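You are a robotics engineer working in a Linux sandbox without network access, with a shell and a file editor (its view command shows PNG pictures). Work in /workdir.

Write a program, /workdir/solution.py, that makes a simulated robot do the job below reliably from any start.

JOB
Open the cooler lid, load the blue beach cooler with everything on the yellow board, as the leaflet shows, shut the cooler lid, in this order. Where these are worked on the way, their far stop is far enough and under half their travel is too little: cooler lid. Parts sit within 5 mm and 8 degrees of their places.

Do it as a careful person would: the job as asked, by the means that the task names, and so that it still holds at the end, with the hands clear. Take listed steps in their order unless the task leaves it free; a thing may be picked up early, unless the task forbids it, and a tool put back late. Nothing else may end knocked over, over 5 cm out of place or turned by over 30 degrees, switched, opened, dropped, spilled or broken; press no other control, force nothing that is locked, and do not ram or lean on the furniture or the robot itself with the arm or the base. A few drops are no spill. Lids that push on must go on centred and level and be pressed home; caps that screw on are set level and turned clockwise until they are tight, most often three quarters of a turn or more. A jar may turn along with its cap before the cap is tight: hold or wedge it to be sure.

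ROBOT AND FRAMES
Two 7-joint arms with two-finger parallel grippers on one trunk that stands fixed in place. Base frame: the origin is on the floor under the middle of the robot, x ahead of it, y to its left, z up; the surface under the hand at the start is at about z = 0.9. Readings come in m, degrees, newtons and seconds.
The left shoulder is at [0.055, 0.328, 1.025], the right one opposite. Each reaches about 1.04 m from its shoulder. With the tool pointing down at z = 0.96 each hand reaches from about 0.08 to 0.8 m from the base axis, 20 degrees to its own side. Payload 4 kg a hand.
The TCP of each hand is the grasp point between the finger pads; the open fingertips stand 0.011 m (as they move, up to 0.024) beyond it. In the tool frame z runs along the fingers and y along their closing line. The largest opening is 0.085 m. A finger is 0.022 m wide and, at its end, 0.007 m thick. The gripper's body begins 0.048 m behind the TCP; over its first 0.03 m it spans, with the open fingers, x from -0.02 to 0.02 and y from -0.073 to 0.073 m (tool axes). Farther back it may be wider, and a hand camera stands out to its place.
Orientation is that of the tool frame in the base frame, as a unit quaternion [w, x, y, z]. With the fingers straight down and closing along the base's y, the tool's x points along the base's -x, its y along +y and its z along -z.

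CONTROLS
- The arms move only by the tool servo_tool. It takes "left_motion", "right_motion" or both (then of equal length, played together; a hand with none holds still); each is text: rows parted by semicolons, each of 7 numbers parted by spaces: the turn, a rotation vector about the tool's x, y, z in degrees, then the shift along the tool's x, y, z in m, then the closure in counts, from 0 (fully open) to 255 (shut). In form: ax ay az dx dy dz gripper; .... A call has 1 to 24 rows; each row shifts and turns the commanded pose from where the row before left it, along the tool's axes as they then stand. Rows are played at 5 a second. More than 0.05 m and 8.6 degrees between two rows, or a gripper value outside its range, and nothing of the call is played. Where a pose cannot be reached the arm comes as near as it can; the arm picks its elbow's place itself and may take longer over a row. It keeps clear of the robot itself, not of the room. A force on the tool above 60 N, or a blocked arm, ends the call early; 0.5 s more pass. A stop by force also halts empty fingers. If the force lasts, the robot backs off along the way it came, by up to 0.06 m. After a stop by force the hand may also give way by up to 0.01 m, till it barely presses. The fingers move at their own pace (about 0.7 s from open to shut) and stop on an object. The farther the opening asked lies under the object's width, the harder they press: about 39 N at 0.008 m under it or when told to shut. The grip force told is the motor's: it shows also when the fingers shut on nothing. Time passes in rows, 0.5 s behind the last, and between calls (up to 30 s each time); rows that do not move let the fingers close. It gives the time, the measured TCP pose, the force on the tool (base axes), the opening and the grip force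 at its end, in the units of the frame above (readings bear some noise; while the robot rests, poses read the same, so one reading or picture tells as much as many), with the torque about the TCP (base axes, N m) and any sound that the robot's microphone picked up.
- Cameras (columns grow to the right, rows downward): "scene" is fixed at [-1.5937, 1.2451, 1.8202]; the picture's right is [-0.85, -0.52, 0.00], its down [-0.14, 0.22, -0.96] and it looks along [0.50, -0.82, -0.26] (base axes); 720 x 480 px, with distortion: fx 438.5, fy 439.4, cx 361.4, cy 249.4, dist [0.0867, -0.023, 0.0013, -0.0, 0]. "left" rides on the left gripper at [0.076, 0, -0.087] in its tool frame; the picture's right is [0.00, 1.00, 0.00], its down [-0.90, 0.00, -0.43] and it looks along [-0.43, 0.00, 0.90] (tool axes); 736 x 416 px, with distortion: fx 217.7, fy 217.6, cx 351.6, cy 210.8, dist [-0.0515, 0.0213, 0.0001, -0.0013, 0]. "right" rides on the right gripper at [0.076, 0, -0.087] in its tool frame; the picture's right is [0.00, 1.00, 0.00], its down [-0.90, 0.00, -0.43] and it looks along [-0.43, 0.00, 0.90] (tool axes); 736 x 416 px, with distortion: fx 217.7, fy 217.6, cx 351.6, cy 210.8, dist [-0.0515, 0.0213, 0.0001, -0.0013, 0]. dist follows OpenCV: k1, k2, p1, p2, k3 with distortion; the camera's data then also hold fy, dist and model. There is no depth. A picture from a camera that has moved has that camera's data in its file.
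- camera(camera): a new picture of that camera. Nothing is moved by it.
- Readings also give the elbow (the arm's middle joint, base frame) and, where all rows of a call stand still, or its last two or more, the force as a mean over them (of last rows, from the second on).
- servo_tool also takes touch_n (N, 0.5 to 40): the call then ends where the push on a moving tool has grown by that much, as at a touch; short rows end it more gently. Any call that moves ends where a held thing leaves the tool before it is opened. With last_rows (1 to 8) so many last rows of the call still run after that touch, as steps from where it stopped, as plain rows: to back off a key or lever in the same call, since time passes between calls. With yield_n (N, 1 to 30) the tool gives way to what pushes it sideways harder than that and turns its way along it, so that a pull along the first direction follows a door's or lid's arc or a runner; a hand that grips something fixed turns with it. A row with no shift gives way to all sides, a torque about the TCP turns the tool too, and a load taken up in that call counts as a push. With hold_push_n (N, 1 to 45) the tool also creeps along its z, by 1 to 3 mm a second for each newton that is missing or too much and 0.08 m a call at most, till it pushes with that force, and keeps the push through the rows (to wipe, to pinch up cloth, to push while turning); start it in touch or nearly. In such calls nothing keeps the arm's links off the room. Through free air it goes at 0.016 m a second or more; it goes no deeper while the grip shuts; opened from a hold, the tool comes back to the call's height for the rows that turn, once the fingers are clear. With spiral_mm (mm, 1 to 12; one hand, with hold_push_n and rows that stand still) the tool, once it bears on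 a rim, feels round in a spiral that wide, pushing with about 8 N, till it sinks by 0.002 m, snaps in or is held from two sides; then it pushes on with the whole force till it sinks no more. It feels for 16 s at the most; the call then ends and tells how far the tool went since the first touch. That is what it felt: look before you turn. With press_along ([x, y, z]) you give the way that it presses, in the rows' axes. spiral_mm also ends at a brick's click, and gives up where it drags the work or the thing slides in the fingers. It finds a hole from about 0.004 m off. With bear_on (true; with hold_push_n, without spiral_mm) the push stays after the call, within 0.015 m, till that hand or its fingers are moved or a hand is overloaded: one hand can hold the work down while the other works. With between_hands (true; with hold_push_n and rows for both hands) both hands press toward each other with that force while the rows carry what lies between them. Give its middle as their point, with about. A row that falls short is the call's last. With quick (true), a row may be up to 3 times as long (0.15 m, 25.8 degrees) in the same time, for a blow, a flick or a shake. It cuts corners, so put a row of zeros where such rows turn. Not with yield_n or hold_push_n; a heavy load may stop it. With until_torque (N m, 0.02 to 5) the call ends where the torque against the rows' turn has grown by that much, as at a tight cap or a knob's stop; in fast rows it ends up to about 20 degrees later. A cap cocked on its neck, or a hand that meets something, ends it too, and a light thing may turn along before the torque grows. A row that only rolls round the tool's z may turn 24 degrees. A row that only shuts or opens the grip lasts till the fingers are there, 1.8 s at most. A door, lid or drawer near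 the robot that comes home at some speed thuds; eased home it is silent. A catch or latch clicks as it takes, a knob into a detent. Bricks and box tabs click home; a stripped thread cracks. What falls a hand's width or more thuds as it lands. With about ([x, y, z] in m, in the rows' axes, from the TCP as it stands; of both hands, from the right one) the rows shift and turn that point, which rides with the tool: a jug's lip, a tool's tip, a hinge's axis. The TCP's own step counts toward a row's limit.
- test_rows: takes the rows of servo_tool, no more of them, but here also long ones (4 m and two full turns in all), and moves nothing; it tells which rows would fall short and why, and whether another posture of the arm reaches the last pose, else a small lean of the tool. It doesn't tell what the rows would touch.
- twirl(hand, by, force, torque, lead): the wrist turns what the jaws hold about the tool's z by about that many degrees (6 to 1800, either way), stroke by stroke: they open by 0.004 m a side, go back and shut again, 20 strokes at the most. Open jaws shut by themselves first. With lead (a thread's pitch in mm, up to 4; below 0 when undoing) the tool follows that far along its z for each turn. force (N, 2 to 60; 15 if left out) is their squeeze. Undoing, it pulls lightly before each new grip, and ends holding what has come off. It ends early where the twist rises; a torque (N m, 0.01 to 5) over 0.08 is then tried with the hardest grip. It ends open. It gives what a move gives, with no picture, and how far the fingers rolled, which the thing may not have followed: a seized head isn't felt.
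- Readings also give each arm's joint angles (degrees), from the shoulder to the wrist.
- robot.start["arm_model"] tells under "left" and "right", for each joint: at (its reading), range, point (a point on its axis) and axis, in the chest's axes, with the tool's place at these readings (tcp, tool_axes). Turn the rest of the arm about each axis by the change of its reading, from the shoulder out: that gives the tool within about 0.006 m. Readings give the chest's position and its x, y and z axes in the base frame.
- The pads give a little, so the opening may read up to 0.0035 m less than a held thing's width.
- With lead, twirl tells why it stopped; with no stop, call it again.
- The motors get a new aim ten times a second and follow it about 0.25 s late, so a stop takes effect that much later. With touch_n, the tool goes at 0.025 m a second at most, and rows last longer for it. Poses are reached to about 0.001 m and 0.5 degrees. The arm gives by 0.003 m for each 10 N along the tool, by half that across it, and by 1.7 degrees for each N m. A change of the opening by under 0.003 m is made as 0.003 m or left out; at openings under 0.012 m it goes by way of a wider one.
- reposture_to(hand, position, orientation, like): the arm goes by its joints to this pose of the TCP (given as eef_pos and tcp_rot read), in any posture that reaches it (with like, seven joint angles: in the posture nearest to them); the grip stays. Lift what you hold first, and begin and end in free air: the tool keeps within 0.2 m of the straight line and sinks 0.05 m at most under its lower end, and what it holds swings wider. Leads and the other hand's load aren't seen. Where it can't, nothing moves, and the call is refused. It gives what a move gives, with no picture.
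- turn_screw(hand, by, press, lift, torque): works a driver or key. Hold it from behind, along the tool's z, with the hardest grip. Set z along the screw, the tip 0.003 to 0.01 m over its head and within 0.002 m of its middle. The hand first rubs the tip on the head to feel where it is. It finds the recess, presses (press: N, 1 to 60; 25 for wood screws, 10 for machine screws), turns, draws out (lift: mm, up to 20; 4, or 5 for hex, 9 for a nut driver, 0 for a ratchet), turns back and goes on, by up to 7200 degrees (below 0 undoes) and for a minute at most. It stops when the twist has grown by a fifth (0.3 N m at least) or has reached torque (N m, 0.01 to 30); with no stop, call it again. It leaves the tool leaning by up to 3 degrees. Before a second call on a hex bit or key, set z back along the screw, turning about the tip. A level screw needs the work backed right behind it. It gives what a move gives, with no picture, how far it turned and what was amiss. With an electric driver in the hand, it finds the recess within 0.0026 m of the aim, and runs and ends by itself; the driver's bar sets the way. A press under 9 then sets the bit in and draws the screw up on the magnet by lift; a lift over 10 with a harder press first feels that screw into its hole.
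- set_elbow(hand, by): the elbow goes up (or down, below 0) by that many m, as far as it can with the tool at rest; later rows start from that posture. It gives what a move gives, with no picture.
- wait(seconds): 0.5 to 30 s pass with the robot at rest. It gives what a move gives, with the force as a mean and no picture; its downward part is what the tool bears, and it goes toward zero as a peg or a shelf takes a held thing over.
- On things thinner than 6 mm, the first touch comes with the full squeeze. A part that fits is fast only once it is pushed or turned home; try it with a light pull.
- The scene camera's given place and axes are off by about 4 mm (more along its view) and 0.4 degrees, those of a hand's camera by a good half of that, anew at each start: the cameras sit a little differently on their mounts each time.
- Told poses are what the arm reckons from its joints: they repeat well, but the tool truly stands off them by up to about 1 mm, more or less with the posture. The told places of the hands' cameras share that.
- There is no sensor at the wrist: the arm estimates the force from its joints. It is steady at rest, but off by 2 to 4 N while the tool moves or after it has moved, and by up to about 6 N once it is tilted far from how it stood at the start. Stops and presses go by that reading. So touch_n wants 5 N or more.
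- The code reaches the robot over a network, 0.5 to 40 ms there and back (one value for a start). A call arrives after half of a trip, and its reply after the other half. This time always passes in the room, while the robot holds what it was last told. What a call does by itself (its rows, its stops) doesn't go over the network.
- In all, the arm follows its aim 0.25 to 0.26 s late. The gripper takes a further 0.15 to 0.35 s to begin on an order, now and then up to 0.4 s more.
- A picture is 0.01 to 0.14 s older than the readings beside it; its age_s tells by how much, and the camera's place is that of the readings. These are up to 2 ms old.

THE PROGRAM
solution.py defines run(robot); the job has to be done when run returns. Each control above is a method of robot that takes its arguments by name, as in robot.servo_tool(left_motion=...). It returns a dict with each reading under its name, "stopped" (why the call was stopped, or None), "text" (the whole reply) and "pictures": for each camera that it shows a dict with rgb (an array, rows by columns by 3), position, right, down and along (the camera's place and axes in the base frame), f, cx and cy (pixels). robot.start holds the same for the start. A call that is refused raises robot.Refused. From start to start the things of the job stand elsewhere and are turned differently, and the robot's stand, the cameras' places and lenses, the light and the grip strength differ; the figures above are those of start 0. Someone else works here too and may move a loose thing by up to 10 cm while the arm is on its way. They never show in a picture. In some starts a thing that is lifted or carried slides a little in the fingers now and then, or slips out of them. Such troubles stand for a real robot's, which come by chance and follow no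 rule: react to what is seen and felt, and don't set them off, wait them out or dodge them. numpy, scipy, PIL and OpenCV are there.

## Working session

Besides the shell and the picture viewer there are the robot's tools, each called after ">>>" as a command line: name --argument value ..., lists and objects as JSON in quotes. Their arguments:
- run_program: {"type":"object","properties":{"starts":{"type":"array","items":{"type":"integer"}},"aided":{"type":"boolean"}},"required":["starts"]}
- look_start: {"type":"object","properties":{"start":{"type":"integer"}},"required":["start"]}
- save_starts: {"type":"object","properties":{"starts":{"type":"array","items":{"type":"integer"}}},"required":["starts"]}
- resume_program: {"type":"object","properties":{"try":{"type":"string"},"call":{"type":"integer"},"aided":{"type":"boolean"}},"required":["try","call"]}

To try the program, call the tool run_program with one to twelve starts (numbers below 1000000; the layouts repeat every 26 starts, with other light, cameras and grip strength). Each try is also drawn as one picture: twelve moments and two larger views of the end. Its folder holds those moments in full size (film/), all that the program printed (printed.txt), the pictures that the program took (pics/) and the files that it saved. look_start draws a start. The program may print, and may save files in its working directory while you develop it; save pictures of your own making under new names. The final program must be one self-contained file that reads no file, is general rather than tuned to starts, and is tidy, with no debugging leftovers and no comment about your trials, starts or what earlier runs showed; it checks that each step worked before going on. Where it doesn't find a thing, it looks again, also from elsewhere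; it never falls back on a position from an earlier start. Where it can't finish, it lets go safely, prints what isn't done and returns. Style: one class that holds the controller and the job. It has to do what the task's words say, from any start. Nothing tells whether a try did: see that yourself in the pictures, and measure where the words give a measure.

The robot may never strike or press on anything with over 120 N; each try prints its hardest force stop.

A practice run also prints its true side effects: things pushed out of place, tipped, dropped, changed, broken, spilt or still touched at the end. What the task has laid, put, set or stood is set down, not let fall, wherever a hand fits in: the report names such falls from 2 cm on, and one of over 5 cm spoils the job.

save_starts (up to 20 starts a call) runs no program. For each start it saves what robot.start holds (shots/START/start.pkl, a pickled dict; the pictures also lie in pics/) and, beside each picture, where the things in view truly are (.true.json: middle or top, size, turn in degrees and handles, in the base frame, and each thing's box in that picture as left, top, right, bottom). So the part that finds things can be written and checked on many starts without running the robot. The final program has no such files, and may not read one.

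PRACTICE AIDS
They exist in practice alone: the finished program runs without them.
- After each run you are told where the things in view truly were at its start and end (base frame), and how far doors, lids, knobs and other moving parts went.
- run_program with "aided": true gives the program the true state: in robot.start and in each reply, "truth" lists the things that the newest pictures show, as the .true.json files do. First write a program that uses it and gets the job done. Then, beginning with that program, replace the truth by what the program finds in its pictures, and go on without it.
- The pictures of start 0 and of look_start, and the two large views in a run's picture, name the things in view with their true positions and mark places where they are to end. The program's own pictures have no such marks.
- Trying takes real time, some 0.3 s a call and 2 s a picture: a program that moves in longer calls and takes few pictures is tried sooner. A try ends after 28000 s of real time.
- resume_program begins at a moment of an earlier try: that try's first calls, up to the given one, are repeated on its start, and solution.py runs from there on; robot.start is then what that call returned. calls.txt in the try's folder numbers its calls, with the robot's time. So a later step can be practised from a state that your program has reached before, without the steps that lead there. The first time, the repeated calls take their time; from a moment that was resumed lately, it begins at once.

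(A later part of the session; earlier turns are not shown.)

```bash
cd /workdir && wc -l src/*.py && cat src/job.py
```

```text
  225 src/eye.py
  170 src/find.py
   79 src/geo.py
  642 src/job.py
  121 src/shapes.py
 1237 total


SIDE = {"left": 1, "right": -1}
SAFE = RIM + 0.075
PINCH = 0.016


class Trouble(Exception):
    """A step went wrong; the hand backs off and the step is tried anew."""


class CoolerJob:
    def __init__(self, robot):
        self.robot, self.state = robot, robot.start
        self.mounts = {hand: camera_mount(robot.start["pictures"][hand]) for hand in SIDE}
        self.hand, self.width = "left", OPENING
        self.cooler = self.board = self.overview = self.way_back = None
        self.nest = shift(z=FLOOR)
        self.loaded, self.tried, self.latched, self.failures = [], [], False, 0
        self.likely = {"thermometer": -0.32, "marker": 0.32}

    # ---- Controller: one hand works at a time, the other waits aside.

    def reading(self, name):
        return self.state[f"{self.hand}_{name}"]

    def tcp(self):
        w, x, y, z = self.reading("tcp_rot")
        pose = shift(*self.reading("eef_pos"))
        pose[:3, :3] = Rotation.from_quat([x, y, z, w]).as_matrix()
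        return pose

    def rows(self, poses, step, angle):
        """The rows that lead straight from pose to pose, none longer than the step and the angle."""
        closure = int(np.clip(round(255 * (1 - self.width / OPENING)), 0, 255))
        rows = []
        for start, end in zip([self.tcp(), *poses], poses):
            count = int(max(1, *np.ceil(np.divide(gap(start, end), (step, angle)))))
            change = offset(inv(start) @ end) / count
            for done in range(count):
                row = np.r_[np.degrees(change[3:]), Rotation.from_rotvec(-done * change[3:]).apply(change[:3])]
                rows.append(" ".join(f"{value:.5f}" for value in row) + f" {closure}")
        return rows

    def reaches(self, poses):
        with suppress(self.robot.Refused):
            return "fall short" not in self.robot.test_rows(**{f"{self.hand}_motion": "; ".join(self.rows(poses, 1, 180))})["text"]
        return False

    def play(self, poses, step=0.04, **options):
        """Runs straight from pose to pose; tells whether the way was gone to its end."""
        rows = self.rows(poses, step, min(7.5, 250 * step))
        for first in range(0, len(rows), 24):
            self.state = self.robot.servo_tool(**{f"{self.hand}_motion": "; ".join(rows[first:first + 24])}, **options)
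            if "left the tool" in self.state["text"] and self.way_back:
                raise Trouble("the part slipped out of the fingers")
            if self.state["stopped"] or "out of reach" in self.state["text"]:
                return False
        return True

    def move(self, *poses, step=0.04):
        done = self.play(poses, step)
        distance, angle = gap(self.tcp(), poses[-1])
        if not done or distance > 0.006 or angle > 3:
            raise Trouble(f"the {self.hand} hand did not get where it was sent")

    def feel(self, pose, force=6, step=0.005):
        """Creeps to a pose until something is touched twice; gives the distance that is left."""
        for _ in range(2):
            if self.play([pose], step, touch_n=force):
                break
        return gap(self.tcp(), pose)[0]

    def grip(self, width):
        self.width = width
        self.play([self.tcp()])
        return self.reading("gripper_width")

    def look(self):
        self.reply = self.robot.camera(camera=self.hand)
        picture, opening = self.reply["pictures"][self.hand], self.reading("gripper_width")
        if self.mounts[self.hand][1] < 0.8 and opening > 0.084:
            self.mounts[self.hand] = max(self.mounts[self.hand], camera_mount(picture), key=lambda item: item[1])
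        return View(picture, self.mounts[self.hand][0], opening)

    def wrist(self, pose, hand=None):
        """Where the wrist stands from the shoulder."""
        return pose[:3, 3] - 0.309 * pose[:3, 2] - [0.06, 0.33 * SIDE[hand or self.hand], 1.025]

    def stretch(self, pose, hand=None):
        return np.linalg.norm(self.wrist(pose, hand))

    def azimuth(self, pose):
        x, y, _ = self.wrist(pose)
        return np.degrees(np.arctan2(y, x))

    def roll(self, pose):
        """Roughly the last joint's angle."""
        return wrap(np.degrees(np.arctan2(pose[0, 1], -pose[1, 1])) - self.azimuth(pose))

    def eased(self, pose, about=None):
        """The pose, leaned about a point as little as brings it into reach."""
        pivot = shift(*(pose if about is None else about)[:3, 3])
        leaned = [pivot @ turn("y", -lean) @ inv(pivot) @ pose for lean in range(35)]
        return next((pose for pose in leaned if self.stretch(pose) < 0.715), leaned[-1])

    def reposture(self, pose):
        x, y, z, w = Rotation.from_matrix(pose[:3, :3]).as_quat()
        like = [-self.azimuth(pose), 0, 0, 85, 0, 70, self.roll(pose)]
        self.state = self.robot.reposture_to(hand=self.hand, position=pose[:3, 3].tolist(), orientation=[w, x, y, z], like=like)

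    def way_round(self, here, pose):
        """A straight way on which the wrist turns in the direction that its last joint allows."""
        twist = self.roll(pose) - self.roll(here)
        shares = (0.25, 0.5, 0.75) if abs(twist) > 90 else ()
        return [blend(here @ turn("z", -twist * k), pose @ turn("z", twist * (1 - k)), k) for k in shares] + [pose]

    def swing(self, pose):
        self.move(*self.way_round(self.tcp(), pose))

    def route(self, pose, height=SAFE):
        """The way to a pose over all that stands on the counter."""
        start, end = (self.eased(at_height(p, max(p[2, 3], height))) for p in (self.tcp(), pose))
        return [start, *self.way_round(start, end), pose]

    def travel(self, pose):
        self.move(*self.route(pose))

    def unwind(self, pose):
        """Takes the empty hand high over the board and from there to a pose, in a plain posture."""
        here, self.width = self.tcp(), OPENING
        high = shift(*([0.35, np.clip(pose[1, 3], -0.35, 0.35), 1.26] - here[:3, 3])) @ here
        self.play([self.eased(at_height(here, max(here[2, 3], SAFE))), high])
        if self.tcp()[2, 3] < SAFE + 0.03:
            self.reposture(at_height(self.tcp(), 1.26))
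        self.reposture(pose)

    def park(self):
        self.unwind(shift(0.30, 0.52 * SIDE[self.hand], 1.30) @ tool(30 * SIDE[self.hand], 20))

    def limber(self):
        """Opens the hand, and unwinds the arm if its joints have wandered far."""
        self.width, joints = OPENING, np.abs(self.reading("joint angles"))
        if max(joints[0], joints[2]) > 70 or joints[6] > 100:
            self.unwind(shift(0.36, 0.28 * SIDE[self.hand], 1.26) @ tool(0, 20))

    def approach(self, hand, pose):
        """Brings this hand, empty and open, to a pose."""
        if hand != self.hand:
            self.park()
            self.hand = hand
        self.limber()
        self.travel(pose)

    def viewpoint(self, target, distance, attitude, up=12):
        """The tool's pose at which its camera sees the target from that far, clear of the fingers."""
        sight = place(attitude @ turn("y", -up), [0, 0, distance]) + place(attitude, CAMERA[:3, 3])
        return shift(*(target - sight)) @ attitude

    def take(self, pose, width, *lift):
        """Creeps to a grasp, shuts the fingers on something of that width and lifts it along the given shifts."""
        if self.feel(pose) > 0.005:
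            raise Trouble("the fingers met something on their way")
        opening = self.width
        if abs(self.grip(0.0) - width) > 0.004:
            self.grip(opening)
            raise Trouble("the fingers did not close on the part")
        grasp = self.tcp()
        self.way_back = opening, [change @ grasp for change in reversed(lift)], grasp
        self.move(*(change @ grasp for change in lift), step=0.01)
        return grasp

    def release(self, width):
        self.way_back = None
        self.grip(width)

    def back_off(self):
        """Puts back what the hand still holds and takes it up to where it is clear of everything."""
        way_back, self.way_back, self.overview = self.way_back, None, None
        if way_back and self.grip(0.0) > 0.003:
            opening, above, grasp = way_back
            with suppress(Trouble, self.robot.Refused):
                high = self.eased(at_height(above[0], SAFE + 0.13))
                if not self.play(self.route(high, high[2, 3])):
                    self.reposture(high)
                self.move(above[0])
                self.move(*above, step=0.01)
                self.feel(grasp)
            self.grip(opening)
        here = self.tcp()
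        self.play([self.eased(at_height(here, here[2, 3] + 0.04)), self.eased(at_height(here, max(here[2, 3] + 0.04, SAFE)))], 0.02)
        self.grip(OPENING)
        self.limber()

    # ---- The lid

    def see_cooler(self, view, shut=False):
        """Brings the cooler's pose up to date; tells whether it was found."""
        for reach in (0.012, 0.12):
            pose, support = find_cooler(view, self.cooler, shut, reach, reach)
            if support > (0.55 if shut else 0.7):
                self.cooler = pose
                return True
        return False

    def search_cooler(self):
        for x, y, pitch in ((0.36, -0.2, 45), (0.4, -0.05, 40), (0.4, -0.4, 40)):
            self.approach("right", shift(x, y, 1.27) @ tool(0, pitch))
            pose, support = find_cooler(self.look(), shift(0.65, y + 0.05), True, 0.2, 0.36)
            if support > 0.52:
                return pose
        raise Trouble("the cooler was not found")

    def lid_angle(self):
        if self.cooler is None:
            self.cooler = self.search_cooler()
        self.approach("right", self.cooler @ shift(-0.2, 0.02 * self.failures, RIM + 0.14) @ tool(0, 62))
        view = self.look()
        if not (self.see_cooler(view) or self.see_cooler(view, shut=True)):
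            raise Trouble("the cooler was not found")
        return find_lid(view, self.cooler)

    def look_inside(self):
        self.width = OPENING
        self.travel(self.eased(self.cooler @ shift(-0.065, 0, RIM + 0.11) @ tool(0, 25), self.cooler @ shift(z=RIM)))
        view = self.look()
        if not self.see_cooler(view):
            raise Trouble("the open cooler was not found")
        return view

    def is_open(self):
        return self.lid_angle() > 98 and self.look_inside() is not None

    def lid_hold(self, angle):
        """The tool's pose with the lid's tab between the fingers."""
        tab = HINGE @ turn("y", angle) @ shift(np.interp(angle, [45, 80], [-0.2245, -0.223]), 0, 0.013)
        return self.cooler @ shift(*tab[:3, 3]) @ tool(0, np.interp(angle, [0, 45, 85, 108], [52, 66, 66, 56])) @ shift(z=-0.0076)

    def take_lid(self):
        angle = self.lid_angle()
        angle = 0 if angle < 5 else 108 if angle > 100 else angle
        self.move(self.lid_hold(angle) @ shift(z=-0.05))
        if angle == 0 and not self.see_cooler(self.look(), shut=True):
            raise Trouble("the lid's tab was not found")
        self.move(self.lid_hold(angle) @ shift(z=-0.03))
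        if self.feel(self.lid_hold(angle)) > 0.005:
            raise Trouble("the fingers met the lid")
        self.grip(0.0779)
        if self.reading("finger_force") < 5:
            raise Trouble("the fingers did not close on the lid's tab")
        return angle

    def leave_lid(self):
        self.grip(OPENING)
        self.play([self.tcp() @ shift(z=-0.06)], step=0.02)

    def open_lid(self):
        angle = self.take_lid()
        self.play([self.lid_hold(between) for between in np.r_[np.arange(angle + 3, 106, 3), 106]])
        self.leave_lid()

    def shut_lid(self):
        angle = self.take_lid()
        if self.play([self.lid_hold(between) for between in np.arange(angle - 3, 8, -3)]):
            for between in range(min(7, int(angle)), -5, -1):
                self.play([self.lid_hold(between)])
                pressed = self.reading("force")[2] > 30
                self.latched = "click" in self.state["text"] or (pressed and self.tcp()[2, 3] < self.lid_hold(0)[2, 3] + 0.002)
                if self.latched or pressed:
                    break
        self.leave_lid()

    # ---- The insert, the stones and the packs

    def survey(self, aside=0.0):
        middle = self.cooler @ shift(-0.27, 0.07) if self.board is None else self.board
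        pose = middle @ shift(-0.05, aside, 1.22) @ tool(0, 22)
        self.approach("left" if pose[1, 3] > 0.06 else "right", pose)
        self.overview = self.look()
        if self.board is None:
            board, support = find_board(self.overview, middle)
            self.board = board if support > 0.42 else None

    def locate(self, name):
        """Where a part stands: by the last overview or else by new ones, in its holder or anywhere on the board."""
        part = PARTS[name]
        for aside in (0.0, -0.15, 0.15):
            if aside or self.overview is None:
                self.survey(aside)
            if self.board is None:
                continue
            top = self.board @ shift(z=BOARD)
            patches = [(top @ shift(y=y), 0.02, 0.006, [np.eye(4)], 0.001) for y in part.holders]
            patches += [(top @ shift(y=aside), 0.1, 0.3 if part.holders else 0.14, turns("z", range(-90, 90, 4)), 0.003, 6)]
            if part.holders:
                patches += [(top @ shift(0, np.sign(aside) * 0.24, 0.004), 0.04, 0.16, turns("x", range(-44, 45, 4)), 0.002, 8)]
            for patch in patches:
                pose = find_standing(self.overview, part, self.board, *patch)
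                if pose is not None:
                    return pose
        raise Trouble(f"the {name} was not found")

    def see_standing(self, name, near):
        upright, attitudes = shift(*near[:3, 3]) @ turn("z", heading(near)), turns("z", (-2, 0, 2))
        if PARTS[name].holders and near[2, 2] < 0.996:
            attitudes = [inv(upright) @ near @ lean for lean in turns("x", (-4, 0, 4))]
        pose = find_standing(self.look(), PARTS[name], self.board, upright, 0.012, 0.008, attitudes, 0.001)
        if pose is None:
            raise Trouble(f"the {name} is no longer where it was")
        return pose

    def pick(self, name, opening):
        """Lifts a standing part above the cooler's rim; gives its pose in the tool's frame."""
        part, pose = PARTS[name], self.locate(name)
        hand = "right"
        if "pack" in name:
            ends = shift(z=0.12) @ pose @ part.hold, shift(z=0.04) @ self.seat(name) @ part.hold
            hand = min(SIDE, key=lambda side: max(self.stretch(end, side) for end in ends) + 0.03 * (side != self.hand))
        azimuth = np.degrees(np.arctan2(pose[1, 3] - 0.33 * SIDE[hand], 0.6))
        if name == "insert" and abs(wrap(heading(pose) - azimuth)) > 90:
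            pose = pose @ turn("z", 180)
        self.approach(hand, self.viewpoint(place(pose, [0, 0, 0.06]), 0.27, turn("x", 0.4 * azimuth) @ tool(0, 20)))
< truncated lines 330-385 >
...06) @ self.tcp(), step=0.03)

    def load_stone(self, name):
        held, way = self.pick(name, 0.055)
        inward = -np.sign(PARTS[name].seat[1, 3])
        self.move(*way, self.posed(self.seat(name) @ shift(0, 0.02 * inward, 0.16), held), step=0.03)
        held = self.aim(name, held)
        way = [self.seat(name) @ shift(0, y * inward, z) for y, z in ((0.015, 0.13), (0.008, 0.1), (0.004, 0.07))]
        self.move(*(self.posed(pose, held) for pose in way), step=0.02)
        self.lower(self.seat(name), held, 0.047, 0.02, -0.0015)
        self.release(0.05)
        here = self.tcp()
        self.move(self.eased(shift(0, 0.008 * inward, 0.04) @ here), self.eased(shift(-0.06, 0.058 * inward, 0.1) @ here), step=0.02)

    def load_pack(self, name):
        held, way = self.pick(name, 0.055)
        outward = np.sign(PARTS[name].seat[1, 3])
        lean = shift(0, 0.001 * outward)
        if abs(PARTS[name].seat[1, 3]) > 0.05:
            lean = lean @ shift(z=0.0014) @ turn("x", 6 * outward)
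        self.move(*way, self.posed(shift(z=0.16) @ self.seat(name) @ lean, held), step=0.03)
        held = self.aim(name, held)
        seat = self.seat(name) @ lean
        self.move(*(self.posed(shift(z=z) @ seat, held) for z in (0.12, 0.08)), step=0.02)
        self.lower(seat, held, 0.047, 0.02, -0.0015)
        self.release(0.03)
        self.move(self.eased(shift(*0.035 * seat[:3, 2]) @ self.tcp()), step=0.01)
        self.move(self.eased(shift(-0.03, 0, 0.04) @ self.tcp()))

    def is_loaded(self, name):
        """Looks into the cooler: does the part sit in its place?"""
        view, part = self.look_inside(), PARTS[name]
        others = self.contents()[:1] + self.contents()[2:]
        if name != "insert":
            others.append((part.shape, self.seat(name)))
        guess = at_height(self.cooler @ self.nest, self.cooler[2, 3] + FLOOR)
        pose, support = seek(view, PARTS["insert"].shape, guess, 0.003, 0.003, [np.eye(4)], 0.001, (1.5, 1.5, 0.4, 0, 0, 0.7), others)[0]
        if support > 0.55:
            self.nest = inv(self.cooler) @ pose
        if name == "insert":
            return support > 0.6
        leans = (0,) if part.head else (-6, -3, 0, 3, 6)
        poses = [self.seat(name) @ turn("x", lean) for lean in leans]
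        guess = search([view], part.shape, poses, lattice(0.003, 0.003, 0, 0.001), self.contents(), pitch=3)[0][1]
        pose, support = fit([view], part.shape, guess, (1, 1, 1, 2, 1, 1), self.contents())
        return support > (0.59 if "stone" in name else 0.5) and shade(view, part, pose) > 0.7

    # ---- The pins: each is pinched by its stem, laid out in the board's middle and taken there by its head.

    def lying(self, name, x, y, stem):
        height = 0.0165 if name == "thermometer" else 0.0065
        return self.board @ shift(x, y, BOARD + height) @ turn("z", stem + 180) @ turn("y", 90)

    def pin_hand(self, point):
        return "left" if point[1] > self.board[1, 3] + 0.15 else "right"

    def locate_pin(self, name, xs=(-0.15, 0.22), ys=(-0.49, 0.58), others=()):
        """Looks over a patch of the board and the counter round it, first where the pin is likeliest."""
        lookouts = [(y, lean) for y in (-0.32, 0.0, 0.32) if ys[0] < y < ys[1] for lean in (0, -22 if y else 22)]
        lookouts.sort(key=lambda item: (abs(item[0] - self.likely[name]), bool(item[1]) != self.failures % 2))
        best, merit, others = None, 0.0, [(COOLER_BULK, self.cooler), *others]
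        for y, lean in lookouts:
            target = place(self.board, [0, y, BOARD])
            self.approach(self.pin_hand(target), self.viewpoint(target, 0.37, turn("x", lean) @ tool(0, 15), up=16))
            for found, support, pose in find_pins(self.look(), name, self.board, others, xs, np.clip([y - 0.26, y + 0.26], *ys)):
                doubt = 0.07 * self.tries_at(pose, 360)
                if found > 1.45 and support > 0.42 and found - doubt > merit:
                    best, merit = pose, found - doubt
            if merit > 1.9:
                break
        return best

    def tries_at(self, pose, within):
        """How often this step has been tried at this place, with an attitude within so many degrees."""
        return sum(distance < 0.025 and angle < within for distance, angle in (gap(pose, tried) for tried in self.tried))

    def see_pin(self, name, near, earlier=None):
        """The pin's pose by a new picture, alone or together with an earlier one."""
        view = self.look()
        if earlier is None:
            x, y, _ = place(inv(self.board), near[:3, 3])
            found = find_pins(view, name, self.board, [], (x - 0.06, x + 0.06), (y - 0.06, y + 0.06), [near])
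            _, support, pose = max(found, key=lambda item: item[0] + item[1])
        else:
            pose, support = fit_pin([earlier, view], name, self.board, near)
            support = min(support, fit([view], PARTS[name].shape, pose, (1, 1, 1, 1, 1, 1))[1])
        if support < 0.43:
            raise Trouble(f"the {name} is no longer where it was")
        return pose, view

    def clearance(self, pose, opening):
        """Least distances of the gripper from the surfaces below and from what stands on them."""
        tip, half = fingertip(opening), opening / 2
        outline = [(0.011, half, tip), (0.011, half + 0.007, tip), (0.011, half + 0.013, tip - 0.006),
                   (0.014, half + 0.014, tip - 0.04), (0.014, half + 0.031, tip - 0.047), (0.018, 0.066, -0.075),
                   (0.038, 0.03, -0.105), (0.045, 0.045, -0.25)]
        line = np.concatenate([np.linspace(a, b, 5) for a, b in zip(outline, outline[1:])])
        points = [line * [sx, sy, 1] for sx in (-1, 0, 1) for sy in (-1, 1)]
        points.append([[x, y, z] for x, z in ((0.088, -0.087), (0.1, -0.11), (-0.053, -0.087)) for y in (-0.02, 0.02)])
        points = place(pose, np.concatenate(points))
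        x, y, z = place(inv(self.board), points).T
        floor = np.minimum(z - COUNTER, np.max([abs(x) - 0.107, abs(y) - 0.462, z - BOARD], 0))
        things = [np.max([abs(x) - 0.05, abs(abs(y) - 0.26) - 0.094, z - BOARD - 0.032], 0),
                  np.maximum(np.hypot(x, abs(y) - 0.41) - 0.009, z - BOARD - 0.032),
                  np.maximum(y + 0.464, 0.87 * (0.55 * (z - BOARD) - 0.12 - x))]
        if not self.loaded:
            things += [np.maximum(abs(abs(y) - middle) - 0.013, np.hypot(x, z - BOARD - 0.0485) - radius)
                       for middle, radius in ((0.335, 0.0575), (0.255, 0.0575), (0.18, 0.07))]
        x, y, z = place(inv(self.cooler), points).T
        things += [np.max([abs(x) - 0.106, abs(y) - 0.146, z - RIM], 0), np.max([abs(x + 0.07) - 0.075, abs(y) - 0.16, abs(z - 1.0) - 0.03], 0)]
        return floor.min(), np.min(things)

    def pinches(self, name, pose, rest, like):
        """Ways to pinch a pin's stem and lay it down at rest, best first: the tool's poses there and here."""
        def strain(grasp):
            floor, things = self.clearance(grasp, PINCH)
            return (400 * max(0, 0.0012 - floor) + 100 * max(0, 0.008 - things) + max(0, abs(self.roll(grasp)) - 140) / 40
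                    + 10 * max(0, 0.36 - self.stretch(grasp)) + 30 * max(0, self.stretch(grasp) - 0.7) + max(0, grasp[2, 2] + 0.65) * 3)

        upward = np.degrees(np.arctan2(-pose[2, 1], -pose[2, 0]))
        rolls = range(0, 360, 15) if abs(pose[2, 2]) > 0.8 else upward + np.arange(-36, 37, 12)
        if name == "marker":
            rolls = [roll for roll in rolls if abs(wrap(roll, 180)) < 60]
        options = []
        for pitch, spin in product((90, 75, 105, 62, 118, 135), (0, 180)):
            holds = []
            for along, depth in product((0.02, 0.014, 0.028, 0.036), (0.008, 0.006, 0.004, 0.0025)):
                hold = shift(z=-along) @ tool(0, pitch, spin) @ shift(z=depth - fingertip(0.006))
                holds.append((strain(rest @ hold) - 30 * depth + abs(pitch - 90) / 300 + 8 * abs(along - 0.02), hold))
            for roll in rolls:
                rolled = pose @ turn("z", roll)
                cost, hold = min(((cost + strain(rolled @ hold), hold) for cost, hold in holds), key=lambda item: item[0])
                grasp = rolled @ hold
                cost += (1 + grasp[2, 2]) / 3 + abs(wrap(roll, 180)) / 100 * (name == "marker")
                if cost < 2.5 + self.failures / 2:
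                    change = 0 if like is None else min(gap(like, grasp)[1] / 100, 0.4)
                    options.append((cost + change + 0.3 * self.tries_at(grasp, 20), grasp, rest @ hold))
        return [option[1:] for option in sorted(options, key=lambda option: option[0])]

    def plan_pinch(self, name, pose, rest, like=None):
        """The best pinch that the arm can carry through: the way to before it, the grasp, and the way on to the rest."""
        here, height = self.tcp(), BOARD + (0.09 if self.loaded else 0.17)
        for grasp, down in self.pinches(name, pose, rest, like)[:40]:
            way_in, high = [], at_height(here, max(here[2, 3], BOARD + 0.16))
            if like is None or gap(like, grasp)[0] > 0.03 or gap(like, grasp)[1] > 26:
                way_in = [high, *self.way_round(high, grasp @ shift(z=-0.16)), grasp @ shift(z=-0.085)]
            start = at_height(grasp @ shift(z=-0.08), height)
            way_on = [start, *self.way_round(start, at_height(down, height)), shift(z=0.03) @ down, down]
            if self.reaches([*way_in, grasp @ shift(z=-0.05), grasp, *way_on, shift(z=0.12) @ down]):
                return way_in, grasp, way_on
        raise Trouble(f"the {name} lies where the {self.hand} hand cannot get at it")

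    def lay_out(self, name, pose, rest):
        """Pinches a pin by its stem and lays it down again as given."""
        aside, hand = pose[1, 3] - self.board[1, 3], self.pin_hand(pose[:3, 3])
        if self.failures % 2 and abs(pose[1, 3]) < 0.2:
            hand = "left" if hand == "right" else "right"
        self.tried.append(pose)
        self.approach(hand, self.viewpoint(pose[:3, 3], 0.28, turn("x", 20 if abs(aside) < 0.15 else -20) @ tool(0, 15)))
        pose, view = self.see_pin(name, pose)
        self.width, self.overview = PINCH, None
        way_in, grasp, way_on = self.plan_pinch(name, pose, rest)
        for _ in range(3):
            self.move(*way_in)
            pose, _ = self.see_pin(name, pose, view)
            way_in, grasp, way_on = self.plan_pinch(name, pose, rest, grasp)
            if not way_in:
                break
        self.tried.append(grasp)
        self.move(*way_in, grasp @ shift(z=-0.05), grasp @ shift(z=-0.03))
        self.take(grasp, 0.006, shift(*(-0.04 * grasp[:3, 2])))
        self.move(*way_on[:-1])
        self.feel(way_on[-1], step=0.003)
        self.release(0.03)
        self.move(shift(z=0.04) @ way_on[-1], step=0.02)
        self.move(shift(z=0.12) @ way_on[-1])

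    def secure_thermometer(self):
        """Lays the thermometer safely if it could roll off the board's front edge."""
        name, insert = "thermometer", self.locate("insert")
        pose = self.locate_pin(name, (-0.13, -0.07), (-0.49, -0.14), [(INSERT_BULK, insert)])
        if pose is not None:
            on_board = inv(self.board) @ pose
            x, _, z = place(on_board, [0, 0, 0.007])
            if z > BOARD + 0.011 and x + 0.105 < 0.018 * abs(on_board[1, 2]):
                self.lay_out(name, pose, self.lying(name, -0.06, -0.295, 180))

    def load_pin(self, name):
        part, rest = PARTS[name], self.lying(name, 0, 0.085, 98)

        def at_rest(pose):
            return gap(pose, rest)[0] < 0.03 and pose[:3, 2] @ rest[:3, 2] > 0.94 and pose[:3, 0] @ rest[:3, 0] > 0.9

        pose = self.locate_pin(name)
        if pose is None:
            raise Trouble(f"the {name} was not found")
        self.likely[name] = place(inv(self.board), pose[:3, 3])[1]
        if not at_rest(pose):
            self.lay_out(name, pose, rest)
            self.likely[name] = 0.0
        self.approach("right", self.viewpoint(rest[:3, 3], 0.25, tool(90, 35)))
        pose, view = self.see_pin(name, rest)
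        if not at_rest(pose):
            raise Trouble(f"the {name} did not stay where it was laid")
        grasp = pose @ part.hold @ shift(z=-0.02)
        self.move(shift(z=0.08) @ grasp, shift(z=0.025) @ grasp)
        pose, _ = self.see_pin(name, pose, view)
        self.width = part.width + 0.016
        self.move(shift(z=0.02) @ pose @ part.hold)
        held = inv(self.take(pose @ part.hold, part.width, shift(z=0.03))) @ pose
        held[1, 3] = 0
        beside = self.cooler @ shift(-0.17, 0, RIM + 0.1) @ tool(0, 24, 180)
        before_wall = self.seat("thermometer") @ shift(z=0.122) @ inv(held)
        self.move(shift(z=0.19) @ self.tcp(), beside, before_wall)
        held = self.aim(name, held)
        self.move(self.posed(self.seat(name) @ shift(z=0.1), held))
        self.lower(self.seat(name), held, 0.048, 0.028, 0.01)
        self.release(part.width + 0.005)
        here = self.tcp()
        self.move(shift(z=0.04) @ here, step=0.01)
        self.move(shift(-0.03, 0, 0.1) @ here, self.cooler @ shift(-0.15, 0, RIM + 0.13) @ tool(90, 0))

    # ---- The job

    def insist(self, what, action, done, tries):
        """Repeats a step until it is seen to have worked."""
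        self.tried = []
        for failures in range(tries):
            self.failures = failures
            try:
                if failures and done():
                    return True
                action()
                if done():
                    return True
                print(f"{what}: not seen to have worked")
            except (Trouble, self.robot.Refused) as trouble:
                print(f"{what}: {trouble}")
                with suppress(Trouble, self.robot.Refused):
                    self.back_off()
        return False

    def work(self):
        """Does the steps in their order; gives those that are not done."""
        if not self.insist("open the lid", self.open_lid, self.is_open, 4):
            return ["open the lid", *PARTS, "shut the lid"]
        self.insist("secure the thermometer", self.secure_thermometer, lambda: True, 1)
        for name, part in PARTS.items():
            load = self.load_pin if part.head else getattr(self, "load_" + name.split()[-1])
            if not self.insist(name, lambda: load(name), lambda: self.is_loaded(name), 9 if part.head else 6):
                return [*list(PARTS)[len(self.loaded):], "shut the lid"]
            self.loaded.append(name)
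        if not self.insist("shut the lid", self.shut_lid, lambda: self.latched and self.lid_angle() < 5, 4):
            return ["shut the lid"]
        return []

    def run(self):
        undone = self.work()
        with suppress(Trouble, self.robot.Refused):
            self.park()
        print("Not done: " + ", ".join(undone) if undone else "The cooler is loaded and shut.")


def run(robot):
    CoolerJob(robot).run()
```

```bash
cd /workdir && sed -n 300,392p src/job.py; cat dev3/res.py
```

```text
                    return pose
        raise Trouble(f"the {name} was not found")

    def see_standing(self, name, near):
        upright, attitudes = shift(*near[:3, 3]) @ turn("z", heading(near)), turns("z", (-2, 0, 2))
        if PARTS[name].holders and near[2, 2] < 0.996:
            attitudes = [inv(upright) @ near @ lean for lean in turns("x", (-4, 0, 4))]
        pose = find_standing(self.look(), PARTS[name], self.board, upright, 0.012, 0.008, attitudes, 0.001)
        if pose is None:
            raise Trouble(f"the {name} is no longer where it was")
        return pose

    def pick(self, name, opening):
        """Lifts a standing part above the cooler's rim; gives its pose in the tool's frame."""
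        part, pose = PARTS[name], self.locate(name)
        hand = "right"
        if "pack" in name:
            ends = shift(z=0.12) @ pose @ part.hold, shift(z=0.04) @ self.seat(name) @ part.hold
            hand = min(SIDE, key=lambda side: max(self.stretch(end, side) for end in ends) + 0.03 * (side != self.hand))
        azimuth = np.degrees(np.arctan2(pose[1, 3] - 0.33 * SIDE[hand], 0.6))
        if name == "insert" and abs(wrap(heading(pose) - azimuth)) > 90:
            pose = pose @ turn("z", 180)
        self.approach(hand, self.viewpoint(place(pose, [0, 0, 0.06]), 0.27, turn("x", 0.4 * azimuth) @ tool(0, 20)))
        pose = self.see_standing(name, pose)
        self.swing(pose @ shift(z=0.06) @ part.hold)
        pose = self.see_standing(name, pose)
        self.width = opening
        self.move(pose @ shift(z=0.035) @ part.hold)
        lift = [shift(*0.045 * pose[:3, 2])]
        if name == "insert":
            far = place(pose, np.c_[rounded(0.0835, 0.1232, 0.0135), np.zeros(20)])[:, 0].max()
            clear_of_handle = min(0, self.cooler[0, 3] - 0.157 - far)
            lift = [shift(z=0.012), shift(clear_of_handle, 0, 0.012), shift(clear_of_handle, 0, 0.057)]
        held = inv(self.take(pose @ part.hold, part.width, *lift)) @ pose
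        here = self.tcp()
        aside = here[1, 3] - self.cooler[1, 3]
        return held, [shift(z=0.075) @ here, shift(0, np.clip(aside, -0.25, 0.25) - aside, 0.13) @ here]

    def seat(self, name):
        return self.cooler @ (shift(z=FLOOR) if name == "insert" else self.nest) @ PARTS[name].seat

    def contents(self):
        inside = [(PARTS[name].shape, self.cooler @ self.nest @ PARTS[name].seat) for name in self.loaded]
        return [(OPEN_COOLER, self.cooler), *inside]

    def posed(self, pose, held):
        """The tool's pose that brings the held part to this pose, leaned if that is out of reach."""
        return self.eased(pose @ inv(held), pose)

    def aim(self, name, held):
        """Measures anew how the part sits in the fingers."""
        view = self.look()
        pose, support = find_held(view, PARTS[name], view.tool @ held)
        if support < 0.5:
            raise Trouble(f"the {name} does not sit in the fingers as it was taken")
        seen = inv(view.tool) @ pose
        if PARTS[name].head and abs(place(inv(held) @ seen, [0, 0, -0.044])[0]) < 0.004:
            return blend(held, seen, 0.5)
        return seen

    def lower(self, seat, held, over, inside, home):
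        """Feels a part into its opening, a little aside if it strikes the edge, and on down. Heights are over the seat."""
        for x, y in ((0, 0), (0, 2.5), (0, -2.5), (2.5, 0), (-2.5, 0), (0, 5), (0, -5), (5, 0), (-5, 0)):
            aimed = shift(x / 1000, y / 1000) @ seat
            self.move(self.posed(aimed @ shift(z=over), held), step=0.02)
            if (self.feel(self.posed(aimed @ shift(z=inside), held), step=0.003) < 0.004
                    and self.feel(aimed @ shift(z=home) @ inv(held), force=7) < 0.013):
                return
            self.move(self.posed(aimed @ shift(z=over), held), step=0.02)
        raise Trouble("the part does not go into its place")

    def load_insert(self, name):
        held, way = self.pick(name, 0.04)
        rim = RIM - FLOOR
        self.move(*way, self.seat(name) @ shift(z=rim + 0.025) @ inv(held), step=0.03)
        held = self.aim(name, held)
        self.lower(self.seat(name), held, rim + 0.008, rim - 0.025, -0.002)
        self.release(0.04)
        self.move(shift(z=0.06) @ self.tcp(), step=0.03)

    def load_stone(self, name):
        held, way = self.pick(name, 0.055)
        inward = -np.sign(PARTS[name].seat[1, 3])
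        self.move(*way, self.posed(self.seat(name) @ shift(0, 0.02 * inward, 0.16), held), step=0.03)
        held = self.aim(name, held)
        way = [self.seat(name) @ shift(0, y * inward, z) for y, z in ((0.015, 0.13), (0.008, 0.1), (0.004, 0.07))]
        self.move(*(self.posed(pose, held) for pose in way), step=0.02)
        self.lower(self.seat(name), held, 0.047, 0.02, -0.0015)
        self.release(0.05)
        here = self.tcp()
        self.move(self.eased(shift(0, 0.008 * inward, 0.04) @ here), self.eased(shift(-0.06, 0.058 * inward, 0.1) @ here), step=0.02)

    def load_pack(self, name):
# usage: res.py RUN SHOT [extra.py] : builds solution.py to go on from that look; prints the call number
exec(open('/workdir/dev3/ev.py').read())
import subprocess,re
run,i=sys.argv[1],int(sys.argv[2]); s=shots(run)[i]; st=run.split('start')[1]
M={h:mount(run,h).tolist() for h in ('left','right')}
call=int(os.path.basename(s['file']).split('_')[0]); 
code=f'''
_mounts = {M}
def run(robot):
    global camera_mount
    real = camera_mount; order = iter(("left", "right")); robot.start["pictures"] = dict(left=0, right=0)
    camera_mount = lambda p: (np.array(_mounts[next(order)]), 1.0)
    j = Spy(robot); camera_mount = real
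    j.state = robot.wait(seconds=0.5); j.hand = {s['hand']!r}
    j.cooler, j.board, j.nest = (np.array(a) for a in {[s[k].tolist() for k in ('cooler','board','nest')]})
    j.loaded = {s['loaded']}
    try:
        if "practice" in globals(): practice(j)
        else:
            for name, part in PARTS.items():
                if name in j.loaded: continue
                load = j.load_pin if part.head else getattr(j, "load_" + name.split()[-1])
                print(name, j.insist(name, lambda: load(name), lambda: j.is_loaded(name), 3)); j.loaded.append(name); break
    except Exception as e: print("CRASH", j.state["time_s"], repr(e)[:200], [(f.name, f.lineno) for f in traceback.extract_tb(e.__traceback__)])
    pickle.dump(j.shots, open("shots.pkl", "wb"))
'''
open('/workdir/dev3/_res.py','w').write(code)
subprocess.run(['python3','/workdir/build.py','spy','/workdir/dev3/_res.py']+sys.argv[3:])
print(s['file'],s['time'],s['tag'])
for l in open(f'/workdir/runs/{run}/calls.txt'):
    if 'camera' in l and f"{s['time']:.1f}" in l: print(l[:100])
```

```bash
cd /workdir && cat src/geo.py src/shapes.py
```

```text
from contextlib import suppress
from dataclasses import dataclass
from itertools import product

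import cv2
import numpy as np
from scipy.spatial.transform import Rotation

COUNTER = 0.900
BOARD = COUNTER + 0.012
RIM = COUNTER + 0.165
FLOOR = COUNTER + 0.018
OPENING = 0.0852


def shift(x=0.0, y=0.0, z=0.0):
    pose = np.eye(4)
    pose[:3, 3] = x, y, z
    return pose


def turn(axis, degrees):
    pose = np.eye(4)
    pose[:3, :3] = Rotation.from_euler(axis, degrees, degrees=True).as_matrix()
    return pose


def nudge(change):
    """The pose of a shift (m) and a rotation vector (radians), given as six numbers."""
    pose = shift(*change[:3])
    pose[:3, :3] = Rotation.from_rotvec(change[3:]).as_matrix()
    return pose


def offset(pose):
    return np.r_[pose[:3, 3], Rotation.from_matrix(pose[:3, :3]).as_rotvec()]


def tool(yaw=0.0, pitch=0.0, spin=0.0):
    """Fingers down with the camera ahead, then pitched up, turned to a heading and spun about the fingers."""
    return turn("z", yaw) @ turn("y", -pitch) @ turn("x", 180) @ turn("z", spin)


def place(pose, points):
    return np.asarray(points) @ pose[:3, :3].T + pose[:3, 3]


def inv(pose):
    return np.linalg.inv(pose)


def heading(pose):
    return np.degrees(np.arctan2(pose[1, 0], pose[0, 0]))


def wrap(angle, period=360.0):
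    return (angle + period / 2) % period - period / 2


def gap(a, b):
    change = offset(inv(a) @ b)
    return np.linalg.norm(change[:3]), np.degrees(np.linalg.norm(change[3:]))


def blend(a, b, share):
    return a @ nudge(share * offset(inv(a) @ b))


def at_height(pose, z):
    return shift(z=z - pose[2, 3]) @ pose


def unit(vectors):
    return vectors / (np.linalg.norm(vectors, axis=-1, keepdims=True) + 1e-12)


def fingertip(width):
    """How far the fingertips stand beyond the grasp point at this opening."""
    return 0.011 + 0.93 * (np.sqrt(0.05715 ** 2 - (0.0376 - (OPENING - width) / 2) ** 2) - 0.043)


# Straight outlines of one open finger and of the palm, in the tool frame (two ends each).
FINGER_EDGES = np.array([
    (11.0, 49.4, 7.2, 11.0, 44.0, 7.1), (8.0, 42.1, 8.8, -8.0, 43.7, 12.5), (-11.0, 43.1, 5.4, -11.0, 43.0, -25.5),
    (11.0, 44.5, 2.9, 11.0, 44.5, -25.1), (11.0, 49.8, -5.4, 11.0, 49.7, -25.5), (11.0, 49.3, -26.9, 11.0, 45.7, -26.8),
    (16.0, 31.4, -47.6, 16.0, 21.8, -58.9), (12.8, 70.9, -63.2, 12.8, 73.6, -42.4), (9.5, 15.8, -48.7, 9.5, 9.1, -48.7),
    (9.1, 7.2, -48.7, 9.1, 1.5, -50.3), (6.6, 68.8, -33.6, 6.6, 63.4, -31.7),
]) / 1000
# What one half of the gripper covers in the picture, open and shut.
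FINGERS = np.array([
    [(11, 0, -48), (11, 26, -48), (-11, 43, -27), (-11, 43, 12), (11, 42, 10), (11, 56, 8), (13, 76, -34), (13, 76, -75)],
    [(11, 0, -48), (11, 0, -30), (-11, 0, -14), (-11, 0, 23), (11, 0, 21), (11, 14, 20), (13, 35, -21), (13, 68, -75)],
]) / 1000
ON_EDGE = turn("x", 90)


def finger_shape():
    ends = np.r_[FINGER_EDGES, FINGER_EDGES * [1, -1, 1, 1, -1, 1]]
    return Shape().edges(ends[:, :3], ends[:, 3:], [1, 0, 0], [1, 0, 0], True)


def lid_shape():
    shape = Shape().prism(rounded(0.1055, 0.144, 0.027), RIM + 0.005, RIM + 0.0223)
    return shape.box((-0.1237, -0.1), (-0.04, 0.04), (RIM + 0.0108, RIM + 0.0155))


def cooler_shape(shut):
    if shut:
        return lid_shape().prism(rounded(0.104, 0.144, 0.025), RIM - 0.036, RIM)
    shape = Shape().prism(rounded(0.104, 0.144, 0.025), RIM - 0.036, RIM, hides=False).drawn(rounded(0.0856, 0.125, 0.014), RIM)
    for side in (1, -1):
        shape.box(sorted((0.0865 * side, 0.103 * side)), (-0.13, 0.13), (COUNTER, RIM - 0.001), seen=False)
        shape.box((-0.09, 0.09), sorted((0.126 * side, 0.143 * side)), (COUNTER, RIM - 0.001), seen=False)
    return shape


def board_shape():
    shape = Shape().prism(rounded(0.105, 0.46, 0.013), COUNTER, BOARD)
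    for side in (1, -1):
        for y in (0.169, 0.191, 0.238, 0.272, 0.318, 0.352):
            shape.box((-0.05, 0.05), (y * side - 0.0023, y * side + 0.0023), (BOARD, BOARD + 0.0325))
        shape.prism(circle(0.0085, 0, 0.41 * side, 12), BOARD, BOARD + 0.032)
    return shape


def insert_shape():
    shape = Shape().prism(rounded(0.0835, 0.1232, 0.0135), 0, 0.016).box((-0.0153, 0.0153), (-0.005, 0.005), (0.02, 0.122))
    for side in (1, -1):
        shape.box(sorted((0.0593 * side, 0.0633 * side)), (-0.122, 0.122), (0.016, 0.055))
        for y, half in ((0.0156, 0.0013), (0.0561, 0.0037), (0.0977, 0.0015), (0.1207, 0.0014)):
            shape.box((-0.0593, 0.0593), (y * side - half, y * side + half), (0.016, 0.055))
        shape.prism(circle(0.0089, 0.048 * side, 0, 12), 0.02, 0.096).drawn(circle(0.004, 0.048 * side, 0, 12), 0.096)
    return shape


def stone_shape():
    shape = Shape().box((-0.0553, 0.0553), (-0.0067, 0.0067), (0, 0.0773))
    return shape.box((-0.0148, 0.0148), (-0.0065, 0.0065), (0.0773, 0.105))


def pack_shape():
    angles = np.linspace(-1.0, np.pi + 1.0, 28)
    return Shape().prism(np.c_[0.0574 * np.cos(angles), 0.0487 + 0.0574 * np.sin(angles)], -0.0126, 0.0126, ON_EDGE)


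def thermometer_shape():
    return Shape().prism(circle(0.0156), 0, 0.014).prism(circle(0.0028, count=12), -0.0432, 0)


def marker_shape():
    return Shape().box((-0.0055, 0.0055), (-0.0147, 0.0147), (0.0004, 0.0275)).prism(circle(0.0028, count=12), -0.0432, 0)


@dataclass
class Part:
    shape: Shape
    colour: str
    spots: np.ndarray  # points that show that colour from above
    seat: np.ndarray  # its place in the insert
    hold: np.ndarray  # the tool's pose in its frame as it is loaded
    width: float  # between the fingers
    holders: tuple = ()  # where along the board it may stand
    head: float = 0.0  # a pin's length above its stem


def stone(side):
    spots = [(x, 0, 0.105 if abs(x) < 0.015 else 0.078) for x in (-0.045, -0.03, -0.008, 0.008, 0.03, 0.045)]
    hold = shift(z=0.089) @ tool(90 * side, 28) @ shift(z=-fingertip(0.03))
    return Part(stone_shape(), "grey", spots, shift(0, 0.1095 * side, 0.02), hold, 0.031, (0.18 * side, -0.18 * side))


def pack(colour, y):
    spots = place(ON_EDGE, np.c_[circle(0.057, 0, 0.0487, 36)[5:14], np.zeros(9)])
    hold = shift(z=0.0485) @ tool(0, 24) @ shift(z=-0.036 - fingertip(0.026))
    return Part(pack_shape(), colour, spots, shift(0, y, 0.02), hold, 0.026, (-0.335, -0.255, 0.255, 0.335))


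def pin(shape, colour, tube, head, width, grasp):
    spots = [(0, y, head * share) for y in (-0.01, 0, 0.01) for share in (0.3, 0.8)]
    hold = shift(*grasp) @ tool(0, 24, 180) @ shift(z=-fingertip(width))
    return Part(shape, colour, spots, shift(tube, 0, 0.099), hold, width, head=head)


# The leaflet's parts in the order of loading. A part's frame is under its foot, a pin's under its head.
PARTS = {
    "insert": Part(insert_shape(), "grey", [(x, 0, 0.122) for x in (-0.01, 0, 0.01)], np.eye(4),
                   shift(z=0.1) @ tool(0, 22) @ shift(z=0.004 - fingertip(0.01)), 0.01),
    "left stone": stone(1),
    "right stone": stone(-1),
    "yellow pack": pack("yellow", 0.0785),
    "blue pack": pack("blue", 0.0355),
    "green pack": pack("green", -0.0785),
    "red pack": pack("red", -0.0355),
    "thermometer": pin(thermometer_shape(), "grey", 0.048, 0.014, 0.032, (0.002, 0, 0.004)),
    "marker": pin(marker_shape(), "orange", -0.048, 0.028, 0.030, (-0.0057, 0, 0.008)),
}
OPEN_COOLER, SHUT_COOLER, LID, TRAY = cooler_shape(False), cooler_shape(True), lid_shape(), board_shape()
COOLER_BULK = Shape().box((-0.105, 0.105), (-0.145, 0.145), (COUNTER, RIM)).box((-0.145, 0), (-0.165, 0.165), (0.97, 1.03))
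INSERT_BULK = Shape().box((-0.088, 0.088), (-0.128, 0.128), (0, 0.058))
HINGE = shift(0.107, 0, RIM + 0.001)
```

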